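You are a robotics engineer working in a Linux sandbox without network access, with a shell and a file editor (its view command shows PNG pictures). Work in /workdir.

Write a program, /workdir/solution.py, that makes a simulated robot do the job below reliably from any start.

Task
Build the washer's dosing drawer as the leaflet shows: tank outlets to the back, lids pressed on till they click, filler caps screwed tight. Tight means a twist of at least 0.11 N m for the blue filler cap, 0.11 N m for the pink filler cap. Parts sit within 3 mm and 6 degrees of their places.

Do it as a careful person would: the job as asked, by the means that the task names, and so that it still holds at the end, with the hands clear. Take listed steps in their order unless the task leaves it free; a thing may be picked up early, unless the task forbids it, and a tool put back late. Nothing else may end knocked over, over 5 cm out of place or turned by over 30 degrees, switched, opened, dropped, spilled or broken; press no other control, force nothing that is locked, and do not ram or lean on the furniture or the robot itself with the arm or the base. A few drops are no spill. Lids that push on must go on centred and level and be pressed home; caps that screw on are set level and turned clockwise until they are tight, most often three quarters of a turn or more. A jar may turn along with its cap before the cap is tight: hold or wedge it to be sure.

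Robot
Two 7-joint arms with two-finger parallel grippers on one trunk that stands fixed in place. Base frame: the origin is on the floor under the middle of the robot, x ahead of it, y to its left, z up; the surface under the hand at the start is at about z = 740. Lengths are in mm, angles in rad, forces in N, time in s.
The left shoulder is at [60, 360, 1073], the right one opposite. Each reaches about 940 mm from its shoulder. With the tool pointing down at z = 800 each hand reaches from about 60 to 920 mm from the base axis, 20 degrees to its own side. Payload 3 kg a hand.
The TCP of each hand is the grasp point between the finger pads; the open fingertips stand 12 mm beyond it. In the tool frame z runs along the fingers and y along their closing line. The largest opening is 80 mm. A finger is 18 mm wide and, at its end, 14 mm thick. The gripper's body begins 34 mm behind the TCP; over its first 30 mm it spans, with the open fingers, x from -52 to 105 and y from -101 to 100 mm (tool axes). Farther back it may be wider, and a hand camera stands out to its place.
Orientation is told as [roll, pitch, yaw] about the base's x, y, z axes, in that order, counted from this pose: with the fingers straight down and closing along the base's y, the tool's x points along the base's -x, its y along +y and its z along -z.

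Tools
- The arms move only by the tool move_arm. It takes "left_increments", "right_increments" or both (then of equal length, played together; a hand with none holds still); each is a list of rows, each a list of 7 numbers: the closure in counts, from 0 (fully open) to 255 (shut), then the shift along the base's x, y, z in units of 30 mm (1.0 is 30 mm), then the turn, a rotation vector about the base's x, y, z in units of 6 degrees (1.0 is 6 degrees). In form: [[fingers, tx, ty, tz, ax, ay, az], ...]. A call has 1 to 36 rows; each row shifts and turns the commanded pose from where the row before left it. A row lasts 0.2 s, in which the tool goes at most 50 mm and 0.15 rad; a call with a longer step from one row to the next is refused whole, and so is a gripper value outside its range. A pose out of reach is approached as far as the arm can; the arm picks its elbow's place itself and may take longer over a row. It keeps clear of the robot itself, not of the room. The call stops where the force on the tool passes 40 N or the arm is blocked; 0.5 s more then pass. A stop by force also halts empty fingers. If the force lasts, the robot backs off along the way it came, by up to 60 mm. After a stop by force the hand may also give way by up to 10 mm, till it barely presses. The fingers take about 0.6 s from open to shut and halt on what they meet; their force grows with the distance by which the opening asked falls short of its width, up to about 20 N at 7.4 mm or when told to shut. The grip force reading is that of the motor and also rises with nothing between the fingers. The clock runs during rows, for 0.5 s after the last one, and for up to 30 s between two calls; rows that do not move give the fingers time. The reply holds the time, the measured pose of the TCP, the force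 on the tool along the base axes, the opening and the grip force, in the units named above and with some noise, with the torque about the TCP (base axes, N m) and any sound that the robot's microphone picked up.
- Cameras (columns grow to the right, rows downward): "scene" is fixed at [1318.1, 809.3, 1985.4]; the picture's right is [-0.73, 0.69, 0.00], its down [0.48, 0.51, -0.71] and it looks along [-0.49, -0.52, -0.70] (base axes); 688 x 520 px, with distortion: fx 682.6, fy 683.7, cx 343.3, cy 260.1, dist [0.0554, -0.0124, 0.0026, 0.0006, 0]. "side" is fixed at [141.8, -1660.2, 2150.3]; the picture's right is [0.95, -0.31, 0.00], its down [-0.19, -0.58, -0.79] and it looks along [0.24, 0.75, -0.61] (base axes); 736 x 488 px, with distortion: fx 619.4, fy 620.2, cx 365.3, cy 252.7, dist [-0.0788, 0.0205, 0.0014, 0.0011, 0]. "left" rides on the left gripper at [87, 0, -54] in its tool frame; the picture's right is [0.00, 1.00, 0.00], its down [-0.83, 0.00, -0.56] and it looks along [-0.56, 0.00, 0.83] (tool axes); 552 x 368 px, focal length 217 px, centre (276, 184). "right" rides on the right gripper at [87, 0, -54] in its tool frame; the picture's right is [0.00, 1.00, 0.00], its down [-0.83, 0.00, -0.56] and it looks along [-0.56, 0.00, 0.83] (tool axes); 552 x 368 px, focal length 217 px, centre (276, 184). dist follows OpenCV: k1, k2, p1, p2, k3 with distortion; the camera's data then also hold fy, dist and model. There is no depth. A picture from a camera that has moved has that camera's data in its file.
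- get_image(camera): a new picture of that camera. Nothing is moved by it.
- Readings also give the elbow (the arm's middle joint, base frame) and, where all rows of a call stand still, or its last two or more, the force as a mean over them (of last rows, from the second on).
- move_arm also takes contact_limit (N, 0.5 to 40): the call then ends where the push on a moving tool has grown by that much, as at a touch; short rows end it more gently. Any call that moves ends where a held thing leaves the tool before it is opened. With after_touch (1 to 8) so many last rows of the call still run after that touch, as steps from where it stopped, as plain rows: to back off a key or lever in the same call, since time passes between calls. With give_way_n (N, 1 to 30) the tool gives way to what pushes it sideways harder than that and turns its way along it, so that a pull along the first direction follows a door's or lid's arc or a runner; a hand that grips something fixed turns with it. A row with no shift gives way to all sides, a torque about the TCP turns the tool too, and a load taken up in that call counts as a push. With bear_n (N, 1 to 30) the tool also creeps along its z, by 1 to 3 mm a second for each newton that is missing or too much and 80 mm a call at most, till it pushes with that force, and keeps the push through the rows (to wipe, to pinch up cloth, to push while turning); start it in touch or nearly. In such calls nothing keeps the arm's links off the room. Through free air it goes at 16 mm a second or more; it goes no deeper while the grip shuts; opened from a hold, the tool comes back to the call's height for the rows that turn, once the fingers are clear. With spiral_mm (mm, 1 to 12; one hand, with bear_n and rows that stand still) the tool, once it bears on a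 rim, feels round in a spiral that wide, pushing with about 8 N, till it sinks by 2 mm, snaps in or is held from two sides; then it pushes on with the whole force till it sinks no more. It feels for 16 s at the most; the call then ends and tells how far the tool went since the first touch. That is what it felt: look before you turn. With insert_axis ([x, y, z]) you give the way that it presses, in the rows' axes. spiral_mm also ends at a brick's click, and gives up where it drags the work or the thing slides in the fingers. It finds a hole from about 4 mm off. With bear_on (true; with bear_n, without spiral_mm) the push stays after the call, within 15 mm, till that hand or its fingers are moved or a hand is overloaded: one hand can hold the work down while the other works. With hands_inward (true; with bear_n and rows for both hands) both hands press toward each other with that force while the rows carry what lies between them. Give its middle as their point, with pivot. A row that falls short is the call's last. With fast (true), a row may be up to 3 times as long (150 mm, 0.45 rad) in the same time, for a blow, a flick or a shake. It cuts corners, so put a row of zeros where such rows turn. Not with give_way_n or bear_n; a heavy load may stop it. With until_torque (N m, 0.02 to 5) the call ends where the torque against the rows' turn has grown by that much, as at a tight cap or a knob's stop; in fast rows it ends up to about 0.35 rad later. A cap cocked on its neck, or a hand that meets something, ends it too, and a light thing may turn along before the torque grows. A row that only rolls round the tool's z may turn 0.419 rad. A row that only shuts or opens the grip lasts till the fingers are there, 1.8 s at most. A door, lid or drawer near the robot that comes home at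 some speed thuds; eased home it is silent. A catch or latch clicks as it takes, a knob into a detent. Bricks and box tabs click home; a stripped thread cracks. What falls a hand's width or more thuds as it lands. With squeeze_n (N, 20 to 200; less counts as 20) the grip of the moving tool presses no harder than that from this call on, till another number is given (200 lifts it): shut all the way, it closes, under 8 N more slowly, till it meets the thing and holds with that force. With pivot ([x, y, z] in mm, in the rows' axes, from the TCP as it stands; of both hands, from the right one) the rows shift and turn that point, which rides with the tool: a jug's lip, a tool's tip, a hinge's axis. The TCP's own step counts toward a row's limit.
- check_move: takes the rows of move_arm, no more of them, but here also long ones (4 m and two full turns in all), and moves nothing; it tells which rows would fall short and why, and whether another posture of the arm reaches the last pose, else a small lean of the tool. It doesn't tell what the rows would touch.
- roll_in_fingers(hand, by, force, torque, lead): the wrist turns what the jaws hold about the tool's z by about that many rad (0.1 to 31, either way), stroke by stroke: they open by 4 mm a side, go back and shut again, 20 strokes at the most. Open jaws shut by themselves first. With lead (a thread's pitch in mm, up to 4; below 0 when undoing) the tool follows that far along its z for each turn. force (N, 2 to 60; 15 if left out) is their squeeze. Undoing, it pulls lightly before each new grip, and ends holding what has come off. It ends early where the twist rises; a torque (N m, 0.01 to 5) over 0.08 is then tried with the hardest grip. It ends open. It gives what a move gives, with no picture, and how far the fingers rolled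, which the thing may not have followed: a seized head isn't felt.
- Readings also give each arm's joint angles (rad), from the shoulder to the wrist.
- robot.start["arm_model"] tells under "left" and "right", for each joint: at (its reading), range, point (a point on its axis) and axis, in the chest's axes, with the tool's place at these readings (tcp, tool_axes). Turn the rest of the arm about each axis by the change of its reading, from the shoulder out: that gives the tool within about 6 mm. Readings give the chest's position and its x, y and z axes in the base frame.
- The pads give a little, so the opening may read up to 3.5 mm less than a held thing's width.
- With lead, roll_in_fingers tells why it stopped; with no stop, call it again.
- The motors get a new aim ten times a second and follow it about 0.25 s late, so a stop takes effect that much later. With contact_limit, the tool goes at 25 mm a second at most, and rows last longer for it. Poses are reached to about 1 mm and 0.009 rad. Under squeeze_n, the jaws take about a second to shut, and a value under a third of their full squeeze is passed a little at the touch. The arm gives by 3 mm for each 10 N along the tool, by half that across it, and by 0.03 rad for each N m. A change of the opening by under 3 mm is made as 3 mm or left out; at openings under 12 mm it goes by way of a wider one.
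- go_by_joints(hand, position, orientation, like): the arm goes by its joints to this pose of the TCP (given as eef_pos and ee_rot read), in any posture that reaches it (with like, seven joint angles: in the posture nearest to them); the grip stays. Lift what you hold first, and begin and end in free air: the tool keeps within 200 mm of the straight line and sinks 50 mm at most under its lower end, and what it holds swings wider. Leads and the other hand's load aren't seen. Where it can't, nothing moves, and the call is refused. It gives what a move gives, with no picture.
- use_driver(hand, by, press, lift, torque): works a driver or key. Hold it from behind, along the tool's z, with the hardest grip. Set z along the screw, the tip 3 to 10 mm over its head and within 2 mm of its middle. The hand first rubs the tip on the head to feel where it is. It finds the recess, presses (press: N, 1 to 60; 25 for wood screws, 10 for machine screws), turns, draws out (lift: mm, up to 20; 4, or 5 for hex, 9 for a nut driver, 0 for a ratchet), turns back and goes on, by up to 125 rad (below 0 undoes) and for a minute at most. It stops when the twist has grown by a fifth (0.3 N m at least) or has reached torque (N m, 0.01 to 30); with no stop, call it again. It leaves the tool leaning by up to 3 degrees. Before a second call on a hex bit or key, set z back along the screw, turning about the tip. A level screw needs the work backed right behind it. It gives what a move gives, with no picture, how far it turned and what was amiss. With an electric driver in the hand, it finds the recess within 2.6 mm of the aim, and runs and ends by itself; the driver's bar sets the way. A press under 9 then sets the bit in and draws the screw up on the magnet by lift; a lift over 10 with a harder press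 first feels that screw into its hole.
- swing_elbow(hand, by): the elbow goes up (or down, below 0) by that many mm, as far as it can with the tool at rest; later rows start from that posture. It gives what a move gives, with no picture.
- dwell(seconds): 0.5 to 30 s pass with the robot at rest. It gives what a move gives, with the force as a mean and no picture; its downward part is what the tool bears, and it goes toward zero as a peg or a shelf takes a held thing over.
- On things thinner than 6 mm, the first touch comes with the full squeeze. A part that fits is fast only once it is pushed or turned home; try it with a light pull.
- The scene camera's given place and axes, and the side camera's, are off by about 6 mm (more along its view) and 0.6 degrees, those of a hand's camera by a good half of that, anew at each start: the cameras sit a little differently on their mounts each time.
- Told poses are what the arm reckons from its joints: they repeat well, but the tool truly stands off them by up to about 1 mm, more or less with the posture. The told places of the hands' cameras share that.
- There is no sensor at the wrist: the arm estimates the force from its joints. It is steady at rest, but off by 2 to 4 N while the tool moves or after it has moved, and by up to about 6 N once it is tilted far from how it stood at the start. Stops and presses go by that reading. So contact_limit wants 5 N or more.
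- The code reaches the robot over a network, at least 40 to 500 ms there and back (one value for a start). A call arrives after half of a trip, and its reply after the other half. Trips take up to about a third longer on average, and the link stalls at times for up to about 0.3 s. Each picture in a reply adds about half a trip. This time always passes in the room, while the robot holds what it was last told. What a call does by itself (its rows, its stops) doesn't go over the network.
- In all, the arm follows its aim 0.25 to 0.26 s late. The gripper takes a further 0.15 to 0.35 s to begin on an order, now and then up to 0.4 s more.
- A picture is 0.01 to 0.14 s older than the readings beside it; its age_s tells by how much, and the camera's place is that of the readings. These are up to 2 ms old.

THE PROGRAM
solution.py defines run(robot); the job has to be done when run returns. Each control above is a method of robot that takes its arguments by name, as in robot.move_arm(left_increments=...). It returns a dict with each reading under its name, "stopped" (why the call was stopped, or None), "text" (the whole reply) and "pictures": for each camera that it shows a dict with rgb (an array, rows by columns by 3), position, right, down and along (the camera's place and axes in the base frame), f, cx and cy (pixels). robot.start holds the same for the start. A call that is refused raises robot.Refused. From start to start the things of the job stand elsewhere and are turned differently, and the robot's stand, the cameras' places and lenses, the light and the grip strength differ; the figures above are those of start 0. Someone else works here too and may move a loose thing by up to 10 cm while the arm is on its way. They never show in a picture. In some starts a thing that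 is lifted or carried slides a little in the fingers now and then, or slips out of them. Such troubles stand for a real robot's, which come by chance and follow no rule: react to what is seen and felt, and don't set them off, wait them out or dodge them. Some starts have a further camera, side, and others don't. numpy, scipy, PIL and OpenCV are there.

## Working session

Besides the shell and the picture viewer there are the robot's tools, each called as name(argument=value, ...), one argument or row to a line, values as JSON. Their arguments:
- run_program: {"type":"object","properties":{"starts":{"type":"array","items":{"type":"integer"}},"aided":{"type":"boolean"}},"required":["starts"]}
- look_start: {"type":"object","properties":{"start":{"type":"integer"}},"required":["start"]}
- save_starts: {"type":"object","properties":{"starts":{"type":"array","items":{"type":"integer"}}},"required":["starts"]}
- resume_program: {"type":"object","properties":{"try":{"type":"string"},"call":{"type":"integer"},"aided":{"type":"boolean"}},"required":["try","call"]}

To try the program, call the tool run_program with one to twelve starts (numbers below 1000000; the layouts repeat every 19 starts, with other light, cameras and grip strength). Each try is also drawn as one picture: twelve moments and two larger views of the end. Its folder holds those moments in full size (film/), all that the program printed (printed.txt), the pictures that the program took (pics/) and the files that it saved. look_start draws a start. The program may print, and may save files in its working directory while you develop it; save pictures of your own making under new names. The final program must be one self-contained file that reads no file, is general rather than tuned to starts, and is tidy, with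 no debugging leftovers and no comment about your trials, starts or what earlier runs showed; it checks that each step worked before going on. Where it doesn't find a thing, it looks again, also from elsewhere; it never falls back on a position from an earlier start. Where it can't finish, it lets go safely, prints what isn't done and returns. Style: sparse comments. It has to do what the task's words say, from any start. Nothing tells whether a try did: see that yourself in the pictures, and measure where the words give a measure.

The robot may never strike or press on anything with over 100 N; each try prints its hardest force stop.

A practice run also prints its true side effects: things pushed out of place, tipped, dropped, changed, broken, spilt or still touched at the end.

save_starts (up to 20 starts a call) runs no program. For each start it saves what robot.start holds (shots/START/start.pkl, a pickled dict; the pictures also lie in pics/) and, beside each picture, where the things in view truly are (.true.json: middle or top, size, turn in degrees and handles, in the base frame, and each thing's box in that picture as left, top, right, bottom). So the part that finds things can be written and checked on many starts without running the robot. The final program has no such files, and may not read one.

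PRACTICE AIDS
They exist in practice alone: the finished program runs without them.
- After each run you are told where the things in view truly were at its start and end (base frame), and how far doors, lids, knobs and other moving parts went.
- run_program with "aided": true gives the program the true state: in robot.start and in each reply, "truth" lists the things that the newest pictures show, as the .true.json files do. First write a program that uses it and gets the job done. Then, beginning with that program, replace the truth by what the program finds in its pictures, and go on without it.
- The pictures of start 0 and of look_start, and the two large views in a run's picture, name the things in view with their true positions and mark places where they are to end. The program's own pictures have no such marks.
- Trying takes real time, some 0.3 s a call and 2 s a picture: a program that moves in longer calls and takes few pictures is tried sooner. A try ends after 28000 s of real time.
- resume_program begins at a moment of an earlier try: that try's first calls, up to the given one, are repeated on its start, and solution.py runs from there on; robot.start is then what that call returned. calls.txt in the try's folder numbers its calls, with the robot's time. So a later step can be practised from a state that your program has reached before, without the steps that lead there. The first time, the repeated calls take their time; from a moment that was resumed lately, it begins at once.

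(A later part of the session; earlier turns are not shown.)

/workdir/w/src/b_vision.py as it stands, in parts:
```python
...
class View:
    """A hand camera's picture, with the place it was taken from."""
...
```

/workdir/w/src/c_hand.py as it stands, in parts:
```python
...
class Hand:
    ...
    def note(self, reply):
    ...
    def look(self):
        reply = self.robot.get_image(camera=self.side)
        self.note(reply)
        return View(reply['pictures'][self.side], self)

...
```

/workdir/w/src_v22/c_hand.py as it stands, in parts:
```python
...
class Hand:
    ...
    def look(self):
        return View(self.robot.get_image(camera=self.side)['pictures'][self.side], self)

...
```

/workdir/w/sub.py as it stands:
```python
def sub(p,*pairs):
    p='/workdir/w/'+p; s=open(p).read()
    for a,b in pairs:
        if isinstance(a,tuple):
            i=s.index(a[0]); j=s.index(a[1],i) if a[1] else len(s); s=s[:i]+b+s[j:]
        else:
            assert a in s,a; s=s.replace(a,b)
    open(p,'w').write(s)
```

```bash
cd /workdir; cat w/src/e_job.py | head -290
```

```text
# ---------------------------------------------------------------- the job

Grip = namedtuple('Grip', 'hand at hold width opening')


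class Job(Bench):
    def __init__(self, robot):
        super().__init__()
        self.setbacks = (Trouble, robot.Refused)
        self.hands = [Hand(robot, 'left'), Hand(robot, 'right')]

    def other(self, hand):
        return self.hands[hand is self.hands[0]]

    # ------------------------------------------------------------ getting about

    def park(self, hand):
        self.travel(hand, frame(520, 400 * hand.sign, 1000))

    @staticmethod
    def parked(hand, pose):
        return hand.sign * pose[1, 3] > 380 and pose[2, 3] > 990

    def travel(self, hand, target):
        """Up, over all that stands on the table, and down to the target."""
        other = self.other(hand)
        if not self.parked(other, other.goal) and not self.parked(hand, target):
            self.park(other)
        top = max([TABLE + 76] + [shape.top(pose) for shape, pose in self.things(hand.load)])
        ends = []
        for pose in (hand.goal, target):
            pieces = hand_shapes(pose, 80) + ([(hand.load.shape, pose @ inv(hand.hold))] if hand.load else [])
            ends.append(backed(pose, max(0, top + 12 - min(shape.bottom(at) for shape, at in pieces))))
        if close(at_height(hand.goal, 0), at_height(target, 0), 12, 8):
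            ends = [at_height(pose, max(hand.goal[2, 3], target[2, 3])) for pose in (hand.goal, target)]
        hand.go(*ends, target, stride=28 if hand.load else 45)

    def look_at(self, hand, point, distance, yaw):
        self.travel(hand, hand.aimed(np.array(point, float), distance, yaw))
        return hand.look()

    def look_around(self, point, distance):
        """Three views of the point from different sides, by the nearer hand."""
        hand = min(self.hands, key=lambda hand: norm(hand.shoulder - point))
        return [self.look_at(hand, point, distance, yaw * hand.sign) for yaw in (70, -25, -120)]

    # ------------------------------------------------------------ finding things

    def survey(self, hand):
        """The hand looks over its side, learns how its camera sits and finds the things there."""
        tank = self.tanks[hand.sign < 0]
        half = (*WORKSPACE[:2], *sorted((-60 * hand.sign, WORKSPACE[3] * hand.sign)))
        hand.mount, tank.pose = np.eye(4), None
        hand.jaws(80)
        for x, y, distance in ((640, 280, 330), (700, 200, 280), (600, 200, 280), (720, 340, 280)):
            views = [self.look_at(hand, (x, y * hand.sign, TRAY), distance, 0)]
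            if self.find(tank, views, half, 4):
                break
        else:
            raise Trouble(f'the {tank.name} was not found')
        centre = tank.pose[:3, 3] + (20, 50 * hand.sign, 0)
        views += [self.look_at(hand, centre, 290, yaw * hand.sign) for yaw in (70, -70)]
        tank.pose = calibrate(hand, views, tank.shape, tank.pose, 4)
        views += [self.look_at(hand, tank.pose[:3, 3] + (0, 0, 40), 190, yaw * hand.sign) for yaw in (-110, -20, 70)]
        tank.pose = calibrate(hand, views, tank.shape, tank.pose, 1.5)
        singly = [fit(tank.shape, tank.pose, [view], 2 * ON_TABLE) for view in views]
        if sum(close(pose, tank.pose, 2, 1.5) and likeness(tank.shape, pose, [view], []) > 0.4
               for pose, view in zip(singly, views)) < 5:
            raise Trouble(f'the pictures of the {tank.name} do not agree')
        for part in sorted(self.order, key=lambda part: -part.shape.radius):
            if part.sign == hand.sign:
                self.find(part, views, half)
        self.find_tray(tank, views[:4])
        if self.flap.sign == hand.sign and self.flap.pose is not None:
            self.fixtures[HOLDER] = self.flap.pose
        return self.look_at(hand, tank.pose[:3, 3] + (30, -200 * hand.sign, 0), 290, 0)

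    def search(self, part):
        """Looks for the part however it lies, first where it was last, then over the whole bench."""
        trays = [tray[:2, 3] for tray in self.trays.values()]
        middle = np.mean(trays, axis=0)
        last = part.pose[:2, 3] if part.pose is not None else self.trays[part.sign][:2, 3] if part.sign else middle
        places = [middle + (x, y) for x in (-90, 80) for y in range(-400, 401, 200)]
        for x, y in [last] + sorted(places, key=lambda place: norm(place - last)):
            views = self.look_around((x, y, TRAY + 20), 260)
            for other in [self.tub] + [p for p in self.order if not p.seated]:
                if other is not part and other.pose is not None and norm(other.pose[:2, 3] - (x, y)) < 170:
                    self.find(other, views, around(other.pose, 40))
            merit, pose = self.trace(part, views, around(frame(x, y), 140))
            if merit > 0.3:
                views = self.look_around(carry(pose, np.array([0, 0, part.shape.height / 2])), 180 + part.shape.radius / 2)
                merit, pose = self.settle(part, pose, views)
                if merit < 0.6:
                    merit, pose = max((merit, pose), self.trace(part, views, around(pose, 30)), key=lambda m: m[0])
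                if merit > self.least_merit(part):
                    part.pose = pose
                    return
        raise Trouble(f'the {part.name} was not found')

    def find_tub(self, views):
        if not self.find(self.tub, views, around(self.tub.pose, 115), 2):
            self.tub.done = False
            raise Trouble('the tub is not where it was')

    # ------------------------------------------------------------ taking hold

    def goals(self, part):
        """The poses that count as the part's place."""
        return [self.seat(part) @ frame(yaw=yaw) for yaw in (ANY_WAY, [0], [0, 180])[part.shape.turns]]

    def handles(self, part):
        """The part's grips; a tub with tanks in it is taken by these."""
        held = [p for p in self.lids if p.seated] or [p for p in self.tanks if p.seated]
        if part is self.tub and held:
            return [(p.in_tub @ grip, width) for p in held for grip, width in p.grips]
        return part.grips

    @staticmethod
    def leaned(grips, leans):
        """The grips turned about their closing lines, as (cost, hold, width)."""
        for (grip, width), lean in itertools.product(grips, leans):
            hold = grip @ frame(z=9 * np.sin(np.radians(abs(lean))) - 12, pitch=lean) @ frame(z=12)
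            yield abs(lean) / 4 + norm(grip[:2, 3]) / 12, hold, width

    @staticmethod
    def tipped(part, hold, tip):
        """The part's pose once the closing jaws have tipped it over its bottom edge."""
        if not tip:
            return part.pose
        base = frame(*part.pose[:3, 3], heading(part.pose @ hold))
        points = carry(inv(base) @ part.pose, part.shape.points)
        edge = (points[points[:, 2] < 2, 1] * np.sign(tip)).min() * np.sign(tip)
        return base @ frame(y=edge, roll=tip) @ frame(y=-edge) @ inv(base) @ part.pose

    def choose_grip(self, part, holds, penalty):
        """The grip with the best room and reach, or None; penalty(hand, hold, width) rates what comes after."""
        others = self.things(*self.members(part))
        options = []
        for tip in (0, 7, -7, 11, -11, 15, -15, 20, -20)[:9 if tilt(part.pose) < 1 else 1]:
            if options and tip > 0:
                break
            for hand, (cost, hold, width) in itertools.product(self.hands, holds):
                pose = self.tipped(part, hold, tip) @ hold
                need = width + 2 * hold[2, 3] * np.sin(np.radians(abs(tip)))
                if tilt(pose) < 56 and need < 73 and hand.reaches(pose) and hand.reaches(backed(pose, 60)):
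                    cost += tilt(pose) / 10 + max(0, hand.stretch(pose) - 685) / 8 + abs(hand.yaw(pose) + 20 * hand.sign) / 90
                    cost += max(0, -hand.sign * pose[1, 3]) / 60
                    cost += sum(6 * (close(old, pose, 15, 25) or close(old @ frame(yaw=180), pose, 15, 25)) for old in part.blocked)
                    options.append((cost, hand, pose, hold, width, need))
        best, least = None, 60
        for cost, hand, pose, hold, width, need in sorted(options, key=lambda option: option[0]):
            if cost > least:
                break
            cost += penalty(hand, hold, width)
            for spare in (14, 7):
                if cost + (14 - spare) / 5 < least:
                    gap = min(room(pose, need + spare, others), gap_between(PALM, pose, self.whole(part), part.pose) + 4)
                    sunk = max(self.floor(pose) - shape.bottom(pose) for shape, _ in hand_shapes(pose, need + spare))
                    total = cost + (14 - spare) / 5 + max(0, 7 - gap) + 4 * max(0, 1 - gap) + 5 * max(0, sunk)
                    if total < least:
                        best, least = Grip(hand, inv(part.pose) @ pose, hold, width, min(80, need + spare)), total
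        return best

    def pick(self, part, choose):
        """Lines a hand up over the part by sight and takes it; choose() gives the grip."""
        for _ in range(6):
            grip, before = choose(), part.pose
            if not grip:
                raise Trouble(f'the {part.name} cannot be gripped where it is')
            hand, others = grip.hand, self.things(*self.members(part))
            hover = backed(before @ grip.at, 50)
            while room(hover, 80, others) < 6:
                hover = backed(hover, 8)
            hand.jaws(80)
            self.travel(hand, hover)
            if not self.find(part, [hand.look()], around(before, 115), 1.5):
                raise Trouble(f'the {part.name} is not where it was')
            if close(before, part.pose, 4, 4):
                break
        else:
            raise Trouble(f'the {part.name} does not keep still')
        target = part.pose @ grip.at
        hand.jaws(grip.opening)
        hand.go(backed(target, 32))
        if not hand.feel(target, 8, 5) and not close(hand.pose, target, 3, 5):
            hand.feel(target, 8, 3)
        if not close(hand.pose, target, 3, 5):
            part.blocked.append(target)
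            raise Trouble(f'the hand met something beside the {part.name}')
        self.grasp(part, grip, target)
        return hand

    def grasp(self, part, grip, target):
        hand = grip.hand
        hand.jaws(0)
        if not max(1.5, grip.width - 4) < hand.opening < grip.width + 2.5:
            part.blocked.append(target)
            raise Trouble(f'the {part.name} is not properly between the fingers')
        hand.load, hand.width = part, hand.opening
        hand.hold = hand.seen_hold = grip.hold @ twist(untwist(inv(target) @ hand.pose) * (1, 0, 1, 0, 1, 0))
        if part is not self.tub:
            hand.seen_hold = self.in_hand(hand, [hand.look()], 0.5)[0]

    def take(self, part, goals):
        """Picks the part up so that it can be set down upright, best at one of the goals."""
        holds = list(self.leaned(self.handles(part), (0, -7, 7, -14, 14, -22, 22)))

        def choose():
            return self.choose_grip(part, holds, lambda hand, hold, _: 12 * all(not hand.reaches(g @ hold) for g in goals))

        if tilt(part.pose) > 30 and not choose():
            return self.take_up_fallen(part)
        return self.pick(part, choose)

    def take_up_fallen(self, part):
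        """One hand takes the fallen part and holds it out for the other to grip in the right way."""
        spares = [(flip @ grip, width) for flip in part.flips for grip, width in part.spare_grips]
        holds = list(self.leaned(spares, (0, -15, 15)))
        giver = self.pick(part, lambda: self.choose_grip(part, holds, lambda *grip: self.handover(part, *grip)[0]))
        _, grip, meeting, flip = self.handover(part, giver, giver.hold, giver.width)
        if not grip:
            raise Trouble(f'the {part.name} cannot be handed over')
        taker = grip.hand
        giver.hold, giver.seen_hold = flip @ giver.hold, flip @ giver.seen_hold
        self.travel(giver, at_height(giver.goal, meeting[2, 3]))
        giver.go(meeting @ giver.hold, stride=28)
        self.follow_slide(giver, [giver.look()])
        taker.jaws(grip.opening)
        over = giver.pose @ inv(giver.hold) @ grip.hold
        taker.go(over @ frame(z=130), over @ frame(z=40))
        pose = fit(part.shape, giver.pose @ inv(giver.hold), [taker.look()], (1.5, 1.5, 1.5, 1, 1, 1),
                   hand_shapes(giver.pose, giver.opening)[:1])
        target = pose @ grip.hold
        taker.go(target @ frame(z=28))
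        if not taker.feel(target, 8, 4) and not close(taker.pose, target, 3, 5):
            raise Trouble(f'the hands met beside the {part.name}')
        self.grasp(part, grip, target)
        giver.load = None
        giver.jaws(giver.opening + 12)
        giver.go(giver.goal @ frame(z=40), giver.goal @ frame(z=110), stride=20)
        self.park(giver)
        taker.go(frame(*taker.goal[:3, 3], taker.yaw(taker.goal)))
        return taker

    def handover(self, part, giver, hold, giver_width):
        """(Cost, the other hand's grip, the part's pose as they meet, which end is up)."""
        taker = self.other(giver)
        flip = min(part.flips, key=lambda flip: (flip @ hold)[2, 3])
        hold = flip @ hold
        pieces = hand_shapes(hold, giver_width)
        for cost, grip, width in sorted(self.leaned(part.grips, (0, -15, 15, -30, 30, -45, 45)), key=lambda o: o[0]):
            half = np.degrees(np.arccos(np.clip(hold[:3, 2] @ grip[:3, 2], -1, 1))) / 2
            wanted = [frame(yaw=-90 * hand.sign, pitch=-half) for hand in (giver, taker)]
            meeting = frame(600, 0, 950)
            meeting[:3, :3] = Rotation.align_vectors([wanted[0][:3, 2], wanted[1][:3, 2], wanted[0][:3, 0]],
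                                                     [hold[:3, 2], grip[:3, 2], hold[:3, 0]], [1, 1, 0.01])[0].as_matrix()
            if giver.reaches(meeting @ hold) and taker.reaches(meeting @ grip) and room(grip, width + 14, pieces) > 4:
                return cost / 2, Grip(taker, grip, grip, width, width + 14), meeting, flip
        return np.inf, None, None, flip

    def in_hand(self, hand, views, play):
        """The hold as the pictures show it, if the part may have slid so much, and how well that fits."""
        part, others = hand.load, self.things(hand.load)
        slack = slack_along(inv(hand.hold), (2.5 * play, 0.5, 2.5 * play, 0.5, 3 * play, 0.7))
        pose = fit(part.shape, hand.pose @ inv(hand.seen_hold), views, slack, others)
        return inv(pose) @ hand.pose, edge_match(part.shape, pose, views, others)

    def follow_slide(self, hand, views):
        hold, merit = max((self.in_hand(hand, views, play) for play in (1, 2)), key=lambda result: result[1])
        if merit > self.in_hand(hand, views, 0.1)[1] + 0.17:
            hand.hold = hand.hold @ inv(hand.seen_hold) @ hold
            hand.seen_hold = hold

    # ------------------------------------------------------------ letting go

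    @staticmethod
    def let_go(hand, spare=9):
        hand.load = None
        hand.jaws(hand.opening + spare)
        hand.go(backed(hand.goal, 35))

    def put_down(self, hand):
        """Sets the held part on a free spot of a tray."""
        part, others = hand.load, self.things(hand.load)
        spot = at_height(part.pose, TABLE)
        if part is not self.tub:
            rest = np.eye(4) if tilt(hand.hold) < 50 else inv(hand.hold)
            rest = frame(*-rest[:2, 3], TRAY - TABLE - part.shape.bottom(rest)) @ rest
            steps = range(-90, 91, 30)
            spots = [tray @ frame(x, y, 0, yaw) @ rest for tray in self.trays.values()
```

```bash
cd /workdir; cat w/src/e_job.py | tail -n +291; cat w/build.sh w/hooks.py w/sm.sh
```

```text
                     for x, y, yaw in itertools.product(steps, steps, range(0, 360, 90))]

            def merit(spot):
                if not hand.reaches(spot @ hand.hold):
                    return -np.inf
                gap = min(gap_between(part.shape, spot, *other) for other in others)
                return min(gap, room(spot @ hand.hold, hand.opening + 10, others), 16) - norm(spot[:2, 3] - (600, 0)) / 50

            spot = max(spots, key=merit)
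            self.travel(hand, raised(spot @ hand.hold, 20))
        for _ in range(2):
            hand.feel(raised(spot @ hand.hold, -6), 8, 3)
        self.let_go(hand)
        part.pose = spot

    def regroup(self):
        """Leaves both hands empty and clear of everything."""
        for hand in sorted(self.hands, key=lambda hand: hand.load is not None):
            hand.goal = hand.pose
            if hand.load:
                self.put_down(hand)
            elif not self.parked(hand, hand.pose):
                hand.jaws(max(hand.opening + 6 * (hand.closure > 250), 80 * (1 - hand.closure / 255)))
                hand.move(hand.goal @ frame(z=45), stride=15)
            self.park(hand)
            hand.jaws(80)

    def give_up(self):
        with contextlib.suppress(*self.setbacks):
            self.regroup()
        for hand in self.hands:
            with contextlib.suppress(*self.setbacks):
                if hand.load:
                    hand.feel(at_height(hand.goal, TABLE), 8, 4)
                    self.let_go(hand)
        print('Not done:', ', '.join(part.name for part in self.parts if not part.done) or 'the last check')

    # ------------------------------------------------------------ the steps

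    def tub_spot(self):
        """Between the trays, front towards the robot, and near enough for both hands."""
        x, y = np.mean([tray[:2, 3] for tray in self.trays.values()], axis=0)
        for nearer in range(50, 110, 5):
            spot = frame(x - nearer, y, TABLE, -90)
            if all(hand.stretch(spot @ frame(-61 * hand.sign, 36, 60)) < 675 for hand in self.hands):
                break
        return spot

    def set_tub(self, tub):
        spot = self.tub_spot()
        if not close(tub.pose, spot, 25, 12) or tilt(tub.pose) > 1:
            hand = self.take(tub, [spot])
            lift = 14 if norm(hand.hold[:2, 3]) < 40 else 0.5
            over = frame(*spot[:3, 3], heading(tub.pose)) @ hand.hold
            hand.go(raised(hand.goal, lift), raised(over, lift), stride=15)
            end = spot @ hand.hold
            if hand.reaches(end):
                turn = hand.yaw(end) - hand.yaw(over)
                shares = np.linspace(1, 0, int(abs(turn) / 7.5) + 2)
                hand.go(*[raised(spot @ frame(yaw=-turn * share) @ hand.hold, lift) for share in shares])
            hand.feel(raised(hand.goal, -lift), 8, 2)
            self.let_go(hand, 14)
            tub.pose = frame(*tub.pose[:2, 3], TABLE, heading(tub.pose))
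            self.find_tub([self.look_at(hand, tub.pose[:3, 3] + (0, 0, 20), 210, heading(hand.goal))])
            if not close(tub.pose, spot, 25, 12):
                raise Trouble('the tub does not yet stand between the trays')

    def sight(self, hand, part):
        """From one picture, renews the hold on the part and gives the pose of its place."""
        views = [hand.look()]
        self.find_tub(views)
        others = self.things(part.parent)
        base = fit(part.parent.shape, part.parent.pose, views, ON_TABLE, others)
        self.follow_slide(hand, views)
        return base @ part.seat

    def place(self, hand, part):
        """Carries the held part over its place, lines it up by sight and lowers it in."""
        others = self.things(part)
        drop = 32 if part in self.floats else 0
        way = part.entry - drop
        ends = [end for end in (raised(goal, drop) @ hand.hold for goal in self.goals(part)) if hand.reaches(end)]
        if not ends:
            self.tub.done = close(self.tub.pose, self.tub_spot(), 25, 12)
            raise Trouble(f'the place of the {part.name} is out of reach')
        end = max(ends, key=lambda end: min(room(end, hand.opening + 6, others), 3) - abs(hand.yaw(end) + 30 * hand.sign) / 200)
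        if room(end, hand.opening, others) < -3:
            raise Trouble(f'the {part.name} needs another grip')
        seat = self.seat(part)
        spin = inv(seat) @ end @ inv(hand.hold)
        for probe in (0, 2, -2, 0, 4, -4):
            for _ in range(4):
                self.travel(hand, raised(seat @ spin @ hand.hold, way + 10))
                seat = self.sight(hand, part)
                if close(hand.goal, raised(seat @ spin @ hand.hold, way + 10), 2.5, 2):
                    break
            end = seat @ spin @ hand.hold
            end[:2, 3] += probe * frame(yaw=heading(end))[:2, 0]
            hand.go(raised(end, way + 6))
            hand.go(raised(end, way + 3))
            for force in (8, 12):
                hand.feel(raised(end, 0 if drop else -6), force, 3)
                if hand.pose[2, 3] - end[2, 3] < max(7, 0.4 * way):
                    return
            hand.go(at_height(hand.goal, end[2, 3] + way + 10))
        raise Trouble(f'the {part.name} does not go in')

    def press(self, hand, lid):
        """Presses the lid home with a fingertip on either side of its neck."""
        tops = [self.seat(lid) @ frame(z=25.6, yaw=yaw) for yaw in (90, -90)]
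        top = min(tops, key=lambda top: abs(hand.yaw(top) - hand.yaw(hand.goal)))
        hand.jaws(30)
        self.travel(hand, raised(top, 12))
        for force in (22, 32):
            hand.feel(raised(top, -16), force, 2)
            hand.go(raised(top, 12))
            lid.fast = lid.fast or 'snap' in hand.heard
            if lid.fast:
                break
        lid.misfit = not lid.fast

    def steady(self, hand, lid):
        """Sets closed fingertips on the lid, leaning well away, so that the drawer cannot turn."""
        outward = np.sign(lid.in_tub[0, 3])
        poses = [self.seat(lid) @ frame(17 * outward, y, 28.6, 90 + 90 * outward, pitch) for pitch in (-48, -40) for y in (-45, 45)]
        others = self.things(*self.members(self.tub))
        pose = max(poses, key=lambda pose: min(room(pose, 0, others), 10) + 100 * hand.reaches(pose))
        hand.jaws(0)
        hand.go(at_height(hand.goal, 1000), pose @ frame(z=100), raised(pose, 10))
        if hand.feel(raised(pose, -8), 6, 2):
            raise Trouble(f'the fingers did not meet the {lid.name}')
        hand.move(raised(hand.goal, -6))

    def screw(self, hand, cap):
        """Turns the cap clockwise till it is tight, while the other hand steadies the drawer."""
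        helper = self.other(hand)
        target = frame(*cap.pose[:2, 3], self.seat(cap)[2, 3] + 20.5, hand.free_yaw(cap.pose) + 45)
        hand.jaws(44)
        self.travel(hand, raised(target, 30))
        self.steady(helper, self.lids[cap is self.caps[0]])
        hand.go(raised(target, 15))
        hand.feel(target, 8, 3)
        for _ in range(2):
            cap.turned += hand.roll(by=12, force=20, torque=0.3, lead=3)
            tight = 'torque' in (hand.stopped or '')
            if tight:
                break
        cocked = tight and cap.turned < 4
        if cocked:
            hand.roll(by=-cap.turned - 3, force=20, lead=-3)
            cap.turned = 0.0
        hand.jaws(44)
        hand.go(raised(hand.goal, 35))
        helper.goal = helper.pose
        helper.go(raised(helper.goal, 15), raised(helper.goal, 15) @ frame(z=100))
        self.park(helper)
        cap.fast = tight and not cocked
        if not cap.fast:
            raise Trouble(f'the {cap.name} is not tight')

    def check(self, hand, part):
        """Looks, if need be from more sides, whether the part really sits in its place."""
        top = carry(self.seat(part), np.array([0, 0, part.shape.height]))
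        for yaw in (hand.yaw(hand.goal), -80 * hand.sign, 40 * hand.sign):
            views = [self.look_at(hand, top, 150 + part.shape.radius / 2, yaw)]
            if self.find(self.tub, views, around(self.tub.pose, 115), 2) and self.sits(part, views):
                return
        part.seated = part.done = False
        raise Trouble(f'the {part.name} does not sit in its place')

    def mount(self, part):
        """Puts the part in, unless it lies there already, and makes it fast."""
        seat = self.seat(part)
        step = untwist(inv(seat) @ part.most_like(part.pose, seat))
        there = norm(step[:2]) < 2.5 and abs(step[2]) < 3 and norm(step[3:]) < 4 and not part.misfit
        on_neck = part in self.caps and norm(step[:2]) < 3 and abs(step[2]) < 7 and norm(step[3:]) < 8
        if there and (part.fast or part not in self.lids + self.caps):
            part.seated = True
            return
        hand = self.hands[part.sign < 0]
        hand.heard = ''
        if not there and not on_neck:
            part.fast = part.misfit = False
            part.turned = 0.0
            hand = self.take(part, self.goals(part))
            hand.heard = ''
            self.place(hand, part)
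            self.let_go(hand, 5 if part in self.floats + self.tubes else 9)
        if part in self.caps:
            self.screw(hand, part)
        part.seated = True
        if part in self.lids:
            self.press(hand, part)
        self.check(hand, part)

    def inspect(self):
        """A last look at all that shows of the finished drawer."""
        hand = self.hands[0]
        views = [self.look_at(hand, carry(self.tub.pose, np.array([0, -20, 60])), 230, 0)]
        self.find_tub(views)
        for part in (self.flap, *self.lids, *self.caps, self.front):
            if not self.sits(part, views):
                self.check(hand, part)
        for hand in self.hands:
            self.park(hand)

    def get_bearings(self):
        middle = []
        for hand in self.hands:
            for _ in range(4):
                try:
                    middle.append(self.survey(hand))
                    break
                except self.setbacks as setback:
                    print(f'Setback: {setback}.')
                    self.regroup()
            else:
                raise Trouble(f'the {hand.side} side of the bench could not be made out')
        self.find(self.tub, middle, (*WORKSPACE[:2], -300, 300))

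    def build(self):
        """Takes the steps in order; after a setback, frees the hands and looks for the part anew."""
        self.get_bearings()
        setbacks, shaken = Counter(), False
        while True:
            part = next((part for part in self.parts if not part.done), None)
            try:
                if shaken:
                    self.regroup()
                if not part:
                    return self.inspect()
                if shaken or part.pose is None:
                    self.search(part)
                if part is self.tub:
                    self.set_tub(part)
                else:
                    self.mount(part)
                part.done, shaken = True, False
            except self.setbacks as setback:
                print(f'Setback: {setback}.')
                if part and part.parent:
                    part.seated = False
                shaken = True
                setbacks[part] += 1
                if setbacks[part] > 6:
                    raise Trouble('too many setbacks') from setback


def run(robot):
    job = Job(robot)
    try:
        job.build()
        print('The drawer is built.')
    except job.setbacks as setback:
        print(f'Stopping: {setback}.')
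        job.give_up()
#!/bin/bash
cd /workdir
python3 - "$@" <<'PY'
import glob,sys
s='\n\n'.join(open(f).read() for f in sorted(glob.glob('/workdir/w/src/[a-z]_*.py')))
if 'final' not in sys.argv:
    s+=open('/workdir/w/hooks.py').read()
    for a in sys.argv[1:]: s+='\n'+open(a).read()
compile(s,'solution.py','exec'); open('/workdir/solution.py','w').write(s); print(len(s.splitlines()),'lines')
PY


# ======== development hooks ========
import pickle as _pk, time as _tm, traceback as _tb
np.set_printoptions(suppress=True,precision=1,linewidth=200)
_LOG=open('log.txt','w'); _N={'pic':0,'call':0,'t':0}
def _log(*a): print('%4d'%_N['call'],*a,file=_LOG,flush=True)
def _P(T):
    if T is None: return 'None'
    r=untwist(frame(yaw=-heading(T))@T)[3:5]
    return '(%.1f %.1f %.1f y%.1f'%(*T[:3,3],heading(T))+(' t%.1f,%.1f)'%tuple(r) if norm(r)>.25 else ')')
def _wrap(cls,name,after):
    f=getattr(cls,name)
    def g(*a,**k):
        try: r=f(*a,**k)
        except Exception as e:
            if not getattr(e,'_seen',0): _log('!!',name,type(e).__name__,e); e._seen=1
            raise
        after(r,*a,**k); return r
    setattr(cls,name,g)
class _Spy:
    def __init__(s,r): s._r=r
    def __getattr__(s,n):
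        f=getattr(s._r,n)
        if not callable(f) or n=='Refused': return f
        def g(*a,**k):
            r=f(*a,**k); _N['call']+=1; _N['t']=r.get('t',_N['t']); _N['last']=r
            if n=='get_image': _N['pic']+=1
            for l in r['text'].splitlines():
                if l.startswith('heard'): _log('   ',l)
            if r.get('stopped') and 'changed by' not in r['stopped'] and 'torque asked' not in r['stopped']: _log('   STOPPED',r['stopped'][:110])
            return r
        return g
def _look(v,h):
    v.n=_N['pic']; J=_N.get('job')
    _pk.dump(dict(pic=_N['last']['pictures'][h.side],truth=_N['last'].get('truth'),side=h.side,pose=h.pose,opening=h.opening,mount=h.mount,load=h.load and h.load.name,hold=h.hold,seen=h.seen_hold,
       trays=J.trays,holder=J.fixtures.get(HOLDER),parts={p.name:(p.pose,p.seated) for p in J.parts}),open('v%03d.pkl'%v.n,'wb'))
    _log('   pic',v.n,h.side[0],_P(h.pose))
_wrap(Hand,'look',_look)
def _play(r,h,rows,**k):
    e=(h.pose-h.goal)[:3,3]; F=np.array(_N['last'][h.side+'_contact_force'])
    if k or not r or norm(e)>2.5: _log('   play',h.side[0],len(rows),list(k.values()) or '',_P(h.pose),*(('e',e) if r else ('STOP',)),*(('F',F) if norm(F)>4.5 else ()))
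_wrap(Hand,'play',_play)
_wrap(Hand,'go',lambda *a,**k:0)
_wrap(Hand,'jaws',lambda r,h,o:o==0 and _log('   shut',h.opening,_P(h.pose)))
_wrap(Hand,'roll',lambda r,h,**k:_log('   roll',r,_P(h.pose),h.stopped))
_lk=likeness; _LK=[]
def likeness(*a,**k):
    r=_lk(*a,**k); _LK.append((r,a[1])); return r
_f0=Bench.find
def _f1(J,part,views,*a,**k):
    _LK.clear(); b=part.pose; r=_f0(J,part,views,*a,**k)
    s=sorted(_LK,key=lambda x:-x[0]); _LK.clear()
    far=[m for m,T in s if part.pose is not None and not close(part.most_like(T,part.pose),part.pose,3,20)]
    _log('  find',part.name,bool(r),_P(part.pose),'%.2f/%.2f'%(s[0][0] if s else 0,far[0] if far else 0),[v.n for v in views])
    if r and b is not None and norm((b-part.pose)[:2,3])>9: _log('  MOVED',part.name,(part.pose-b)[:3,3])
    return r
Bench.find=_f1
_tr=Bench.trace
def _t1(J,part,views,area):
    t=_tm.process_time(); r=_tr(J,part,views,area); _log('  trace',part.name,'%.2f'%r[0],_P(r[1]),[v.n for v in views],'%.0fs'%(_tm.process_time()-t)); return r
Bench.trace=_t1
_wrap(Job,'search',lambda r,J,p:_log(' FOUND',p.name,_P(p.pose),'%.2f'%_LK[-1][0]))
_wrap(Bench,'find_tray',lambda r,J,t,v:_log('  tray',_P(J.trays[t.sign])))
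_cal=calibrate
def calibrate(h,*a):
    r=_cal(h,*a); _log('  cal',h.side,np.round(untwist(h.mount),2).tolist()); return r
_wrap(Job,'sight',lambda r,J,h,p:_log('  sight',p.name,'seat',_P(r)))
_fs=Job.follow_slide
def _f2(J,h,v):
    b=h.hold; _fs(J,h,v)
    if h.hold is not b: _log('   SLIDE',h.load.name,_P(inv(b)),'->',_P(inv(h.hold)))
Job.follow_slide=_f2
_wrap(Bench,'sits',lambda r,J,p,v:_log('  sits',p.name,bool(r),*((untwist(inv(J.seat(p))@_LK[-1][1]),'%.2f'%_LK[-1][0]) if _LK else ())))
_wrap(Job,'choose_grip',lambda r,J,p,*a:_log('  grip',p.name,*((r.hand.side[0],_P(p.pose@r.at),'hold',_P(r.hold),'%.0f'%r.opening) if r else ('None',))))
for _n in ('mount','set_tub','pick','place','take_up_fallen','put_down','screw','check','survey','grasp','find_tub'):
    _wrap(Job,_n,(lambda n:lambda r,J,*a,**k:n not in ('check','grasp','find_tub') and _log('' if n=='mount' else ' ',n,'ok',[x.name for x in a if isinstance(x,Part)],'t=%d'%_N['t']))(_n))
_init=Job.__init__
def _i(J,r): _N['job']=J; _init(J,r)
Job.__init__=_i
_run=run
def run(robot):
    t0=_tm.process_time()
    try: _run(_Spy(robot))
    except Exception: _log('CRASH',' '.join(l.strip().split(', ',1)[-1] for l in _tb.format_exc().splitlines() if l.startswith('  File') and not l.endswith(' g'))[-200:],_tb.format_exc().splitlines()[-1]); print(_tb.format_exc().splitlines()[-1])
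    print('t',_N['t'],'calls',_N['call'],'pics',_N['pic'],'cpu',round(_tm.process_time()-t0))
#!/bin/bash
for d in /workdir/runs/$(printf %03d $1)_*; do echo "== $(basename $d)"; grep -h "!!\|SLIDE\|MOVED\|False\|STOPPED\|CRASH\|FOUND\|thud\|crack" $d/log.txt | cut -c1-${2:-130} | head -${3:-12}; done
```

```bash
cd /workdir; w/build.sh
```

```text
1511 lines
```

run_program(
  starts=[8,10,12,3,4,5],
)

```text
start 8: the program ran to its end; ended at 4 s after 4 calls; force stops 0; side effects: none; picture: runs/023_start8/film.png
truly, at the start (base frame, mm): drawer tub middle [781.0, 113.0, 758.0], turned 93.0 degrees; blue tank middle [814.0, 310.0, 774.0], turned -73.0 degrees; filter tube middle [709.0, 451.0, 768.0], turned -73.0 degrees; level float middle [764.0, 464.0, 752.0], turned -73.0 degrees; pink tank middle [739.0, -134.0, 774.0], turned -80.0 degrees; filter tube middle [709.0, -309.0, 768.0], turned -80.0 degrees; level float middle [765.0, -294.0, 752.0], turned -80.0 degrees; gel flap middle [858.0, -131.0, 768.0], turned -80.0 degrees; drawer front middle [911.0, 420.0, 779.0], turned -73.0 degrees; blue tank lid middle [782.0, 390.0, 755.0], turned -73.0 degrees; blue filler cap middle [825.0, 482.0, 751.0], turned -73.0 degrees; pink tank lid middle [747.0, -220.0, 755.0], turned -80.0 degrees; pink filler cap middle [827.0, -283.0, 751.0], turned -80.0 degrees; softener parts tray middle [787.0, -205.0, 748.0], turned -80.0 degrees; detergent parts tray middle [825.0, 394.0, 746.0], turned -73.0 degrees
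truly, at the end (base frame, mm): drawer tub middle [781.0, 113.0, 758.0], turned 93.0 degrees; blue tank middle [814.0, 310.0, 774.0], turned -73.0 degrees; filter tube middle [709.0, 451.0, 768.0], turned -73.0 degrees; level float middle [764.0, 464.0, 752.0], turned -73.0 degrees; pink tank middle [739.0, -134.0, 774.0], turned -80.0 degrees; filter tube middle [709.0, -309.0, 768.0], turned -80.0 degrees; level float middle [765.0, -294.0, 752.0], turned -80.0 degrees; gel flap middle [858.0, -131.0, 768.0], turned -80.0 degrees; drawer front middle [911.0, 420.0, 779.0], turned -73.0 degrees; blue tank lid middle [782.0, 390.0, 755.0], turned -73.0 degrees; blue filler cap middle [825.0, 482.0, 751.0], turned -73.0 degrees; pink tank lid middle [747.0, -220.0, 755.0], turned -80.0 degrees; pink filler cap middle [827.0, -283.0, 751.0], turned -80.0 degrees; detergent parts tray middle [825.0, 394.0, 746.0], turned -73.0 degrees; softener parts tray middle [787.0, -205.0, 748.0], turned -80.0 degrees
KeyError: 'left_ee_rot'
t 4.2 calls 4 pics 1 cpu 0

start 10: the program ran to its end; ended at 5 s after 4 calls; force stops 0; side effects: none; picture: runs/023_start10/film.png
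truly, at the start (base frame, mm): drawer tub middle [729.0, 17.0, 758.0], turned 60.0 degrees; blue tank middle [726.0, 240.0, 774.0], turned -83.0 degrees; filter tube middle [647.0, 398.0, 768.0], turned -83.0 degrees; level float middle [704.0, 400.0, 752.0], turned -83.0 degrees; pink tank middle [685.0, -190.0, 774.0], turned -91.0 degrees; filter tube middle [623.0, -355.0, 768.0], turned -91.0 degrees; level float middle [673.0, -358.0, 752.0], turned -167.0 degrees; gel flap middle [803.0, -210.0, 768.0], turned -91.0 degrees; drawer front middle [841.0, 332.0, 779.0], turned -83.0 degrees; blue tank lid middle [709.0, 324.0, 755.0], turned -83.0 degrees; blue filler cap middle [766.0, 408.0, 751.0], turned -83.0 degrees; pink tank lid middle [677.0, -276.0, 755.0], turned -91.0 degrees; pink filler cap middle [727.0, -347.0, 751.0], turned -8.0 degrees; detergent parts tray middle [751.0, 321.0, 746.0], turned -83.0 degrees; softener parts tray middle [719.0, -268.0, 748.0], turned -91.0 degrees
truly, at the end (base frame, mm): drawer tub middle [729.0, 17.0, 758.0], turned 60.0 degrees; blue tank middle [726.0, 240.0, 774.0], turned -83.0 degrees; filter tube middle [647.0, 398.0, 768.0], turned -83.0 degrees; level float middle [704.0, 400.0, 752.0], turned -83.0 degrees; pink tank middle [685.0, -190.0, 774.0], turned -91.0 degrees; filter tube middle [623.0, -355.0, 768.0], turned -91.0 degrees; level float middle [673.0, -358.0, 752.0], turned -167.0 degrees; gel flap middle [803.0, -210.0, 768.0], turned -91.0 degrees; drawer front middle [841.0, 332.0, 779.0], turned -83.0 degrees; blue tank lid middle [709.0, 324.0, 755.0], turned -83.0 degrees; blue filler cap middle [766.0, 408.0, 751.0], turned -83.0 degrees; pink tank lid middle [677.0, -276.0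, 755.0], turned -91.0 degrees; pink filler cap middle [727.0, -347.0, 751.0], turned -8.0 degrees; detergent parts tray middle [751.0, 321.0, 746.0], turned -83.0 degrees; softener parts tray middle [719.0, -268.0, 748.0], turned -91.0 degrees
KeyError: 'left_ee_rot'
t 5.0 calls 4 pics 1 cpu 0

start 12: the program ran to its end; ended at 5 s after 4 calls; force stops 0; side effects: none; picture: runs/023_start12/film.png
truly, at the start (base frame, mm): drawer tub middle [664.0, 1.0, 758.0], turned 157.0 degrees; blue tank middle [661.0, 209.0, 774.0], turned -71.0 degrees; filter tube middle [550.0, 347.0, 768.0], turned -71.0 degrees; level float middle [605.0, 361.0, 752.0], turned -71.0 degrees; pink tank middle [570.0, -242.0, 774.0], turned -86.0 degrees; filter tube middle [520.0, -412.0, 768.0], turned -86.0 degrees; level float middle [577.0, -404.0, 752.0], turned -86.0 degrees; gel flap middle [689.0, -253.0, 768.0], turned -86.0 degrees; drawer front middle [754.0, 324.0, 779.0], turned -71.0 degrees; blue tank lid middle [626.0, 288.0, 755.0], turned -71.0 degrees; blue filler cap middle [665.0, 382.0, 751.0], turned -71.0 degrees; pink tank lid middle [568.0, -329.0, 755.0], turned -86.0 degrees; pink filler cap middle [661.0, -399.0, 751.0], turned 133.0 degrees; softener parts tray middle [609.0, -318.0, 748.0], turned -86.0 degrees; detergent parts tray middle [669.0, 294.0, 746.0], turned -71.0 degrees
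truly, at the end (base frame, mm): drawer tub middle [664.0, 1.0, 758.0], turned 157.0 degrees; blue tank middle [661.0, 209.0, 774.0], turned -71.0 degrees; filter tube middle [550.0, 347.0, 768.0], turned -71.0 degrees; level float middle [605.0, 361.0, 752.0], turned -71.0 degrees; pink tank middle [570.0, -242.0, 774.0], turned -86.0 degrees; filter tube middle [520.0, -412.0, 768.0], turned -86.0 degrees; level float middle [577.0, -404.0, 752.0], turned -86.0 degrees; gel flap middle [689.0, -253.0, 768.0], turned -86.0 degrees; drawer front middle [754.0, 324.0, 779.0], turned -71.0 degrees; blue tank lid middle [626.0, 288.0, 755.0], turned -71.0 degrees; blue filler cap middle [665.0, 382.0, 751.0], turned -71.0 degrees; pink tank lid middle [568.0, -329.0, 755.0], turned -86.0 degrees; pink filler cap middle [661.0, -399.0, 751.0], turned 133.0 degrees; detergent parts tray middle [669.0, 294.0, 746.0], turned -71.0 degrees; softener parts tray middle [609.0, -318.0, 748.0], turned -86.0 degrees
KeyError: 'left_ee_rot'
t 4.3 calls 4 pics 1 cpu 1

start 3: the program ran to its end; ended at 5 s after 4 calls; force stops 0; side effects: none; picture: runs/023_start3/film.png
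truly, at the start (base frame, mm): drawer tub middle [759.0, 37.0, 758.0], turned -49.0 degrees; blue tank middle [690.0, 242.0, 774.0], turned -83.0 degrees; filter tube middle [610.0, 400.0, 768.0], turned -83.0 degrees; level float middle [667.0, 402.0, 752.0], turned -83.0 degrees; pink tank middle [690.0, -192.0, 774.0], turned -90.0 degrees; filter tube middle [630.0, -358.0, 768.0], turned -90.0 degrees; level float middle [687.0, -354.0, 752.0], turned -90.0 degrees; gel flap middle [809.0, -210.0, 768.0], turned -90.0 degrees; drawer front middle [805.0, 334.0, 779.0], turned -83.0 degrees; blue tank lid middle [673.0, 326.0, 755.0], turned -83.0 degrees; blue filler cap middle [730.0, 410.0, 751.0], turned -83.0 degrees; pink tank lid middle [683.0, -278.0, 755.0], turned -90.0 degrees; pink filler cap middle [750.0, -354.0, 751.0], turned -90.0 degrees; softener parts tray middle [725.0, -270.0, 748.0], turned -90.0 degrees; detergent parts tray middle [715.0, 323.0, 746.0], turned -83.0 degrees
truly, at the end (base frame, mm): drawer tub middle [759.0, 37.0, 758.0], turned -49.0 degrees; blue tank middle [690.0, 242.0, 774.0], turned -83.0 degrees; filter tube middle [610.0, 400.0, 768.0], turned -83.0 degrees; level float middle [667.0, 402.0, 752.0], turned -83.0 degrees; pink tank middle [690.0, -192.0, 774.0], turned -90.0 degrees; filter tube middle [630.0, -358.0, 768.0], turned -90.0 degrees; level float middle [687.0, -354.0, 752.0], turned -90.0 degrees; gel flap middle [809.0, -210.0, 768.0], turned -90.0 degrees; drawer front middle [805.0, 334.0, 779.0], turned -83.0 degrees; blue tank lid middle [673.0, 326.0, 755.0], turned -83.0 degrees; blue filler cap middle [730.0, 410.0, 751.0], turned -83.0 degrees; pink tank lid middle [683.0, -278.0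, 755.0], turned -90.0 degrees; pink filler cap middle [750.0, -354.0, 751.0], turned -90.0 degrees; detergent parts tray middle [715.0, 323.0, 746.0], turned -83.0 degrees; softener parts tray middle [725.0, -270.0, 748.0], turned -90.0 degrees
KeyError: 'left_ee_rot'
t 4.4 calls 4 pics 1 cpu 1

start 4: the program ran to its end; ended at 4 s after 4 calls; force stops 0; side effects: none; picture: runs/023_start4/film.png
truly, at the start (base frame, mm): drawer tub middle [735.0, 112.0, 758.0], turned -32.0 degrees; blue tank middle [694.0, 302.0, 774.0], turned -90.0 degrees; filter tube middle [634.0, 468.0, 768.0], turned -90.0 degrees; level float middle [691.0, 464.0, 752.0], turned -90.0 degrees; pink tank middle [684.0, -135.0, 774.0], turned -86.0 degrees; filter tube middle [635.0, -305.0, 768.0], turned -86.0 degrees; level float middle [676.0, -285.0, 752.0], turned 93.0 degrees; gel flap middle [803.0, -145.0, 768.0], turned -86.0 degrees; drawer front middle [819.0, 380.0, 779.0], turned -90.0 degrees; blue tank lid middle [687.0, 388.0, 755.0], turned -90.0 degrees; blue filler cap middle [754.0, 464.0, 751.0], turned -90.0 degrees; pink tank lid middle [682.0, -221.0, 755.0], turned -86.0 degrees; pink filler cap middle [738.0, -283.0, 751.0], turned -105.0 degrees; detergent parts tray middle [729.0, 380.0, 746.0], turned -90.0 degrees; softener parts tray middle [724.0, -210.0, 748.0], turned -86.0 degrees
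truly, at the end (base frame, mm): drawer tub middle [735.0, 112.0, 758.0], turned -32.0 degrees; blue tank middle [694.0, 302.0, 774.0], turned -90.0 degrees; filter tube middle [634.0, 468.0, 768.0], turned -90.0 degrees; level float middle [691.0, 464.0, 752.0], turned -90.0 degrees; pink tank middle [684.0, -135.0, 774.0], turned -86.0 degrees; filter tube middle [635.0, -305.0, 768.0], turned -86.0 degrees; level float middle [676.0, -285.0, 752.0], turned 93.0 degrees; gel flap middle [803.0, -145.0, 768.0], turned -86.0 degrees; drawer front middle [819.0, 380.0, 779.0], turned -90.0 degrees; blue tank lid middle [687.0, 388.0, 755.0], turned -90.0 degrees; blue filler cap middle [754.0, 464.0, 751.0], turned -90.0 degrees; pink tank lid middle [682.0, -221.0, 755.0], turned -86.0 degrees; pink filler cap middle [738.0, -283.0, 751.0], turned -105.0 degrees; detergent parts tray middle [729.0, 380.0, 746.0], turned -90.0 degrees; softener parts tray middle [724.0, -210.0, 748.0], turned -86.0 degrees
KeyError: 'left_ee_rot'
t 4.2 calls 4 pics 1 cpu 1

start 5: the program ran to its end; ended at 4 s after 4 calls; force stops 0; side effects: none; picture: runs/023_start5/film.png
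truly, at the start (base frame, mm): drawer tub middle [834.0, -64.0, 758.0], turned 150.0 degrees; blue tank middle [760.0, 152.0, 774.0], turned -72.0 degrees; filter tube middle [652.0, 292.0, 768.0], turned -72.0 degrees; level float middle [708.0, 305.0, 752.0], turned -72.0 degrees; pink tank middle [730.0, -289.0, 774.0], turned -89.0 degrees; filter tube middle [672.0, -455.0, 768.0], turned -89.0 degrees; level float middle [729.0, -451.0, 752.0], turned -89.0 degrees; gel flap middle [848.0, -305.0, 768.0], turned -89.0 degrees; drawer front middle [855.0, 264.0, 779.0], turned -72.0 degrees; blue tank lid middle [727.0, 232.0, 755.0], turned -72.0 degrees; blue filler cap middle [768.0, 324.0, 751.0], turned -72.0 degrees; pink tank lid middle [724.0, -375.0, 755.0], turned -89.0 degrees; pink filler cap middle [787.0, -435.0, 751.0], turned -24.0 degrees; softener parts tray middle [766.0, -366.0, 748.0], turned -89.0 degrees; detergent parts tray middle [770.0, 237.0, 746.0], turned -72.0 degrees
truly, at the end (base frame, mm): drawer tub middle [834.0, -64.0, 758.0], turned 150.0 degrees; blue tank middle [760.0, 152.0, 774.0], turned -72.0 degrees; filter tube middle [652.0, 292.0, 768.0], turned -72.0 degrees; level float middle [708.0, 305.0, 752.0], turned -72.0 degrees; pink tank middle [730.0, -289.0, 774.0], turned -89.0 degrees; filter tube middle [672.0, -455.0, 768.0], turned -89.0 degrees; level float middle [729.0, -451.0, 752.0], turned -89.0 degrees; gel flap middle [848.0, -305.0, 768.0], turned -89.0 degrees; drawer front middle [855.0, 264.0, 779.0], turned -72.0 degrees; blue tank lid middle [727.0, 232.0, 755.0], turned -72.0 degrees; blue filler cap middle [768.0, 324.0, 751.0], turned -72.0 degrees; pink tank lid middle [724.0, -375.0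, 755.0], turned -89.0 degrees; pink filler cap middle [787.0, -435.0, 751.0], turned -24.0 degrees; detergent parts tray middle [770.0, 237.0, 746.0], turned -72.0 degrees; softener parts tray middle [766.0, -366.0, 748.0], turned -89.0 degrees
KeyError: 'left_ee_rot'
t 4.0 calls 4 pics 1 cpu 1
```

```bash
cd /workdir/w; python3 - <<'E'
exec(open('/workdir/w/sub.py').read())
sub('src/c_hand.py',("""        reply = self.robot.get_image(camera=self.side)
        self.note(reply)
        return View(reply['pictures'][self.side], self)""","""        return View(self.robot.get_image(camera=self.side)['pictures'][self.side], self)"""))
E
./build.sh
```

```text
1509 lines
```

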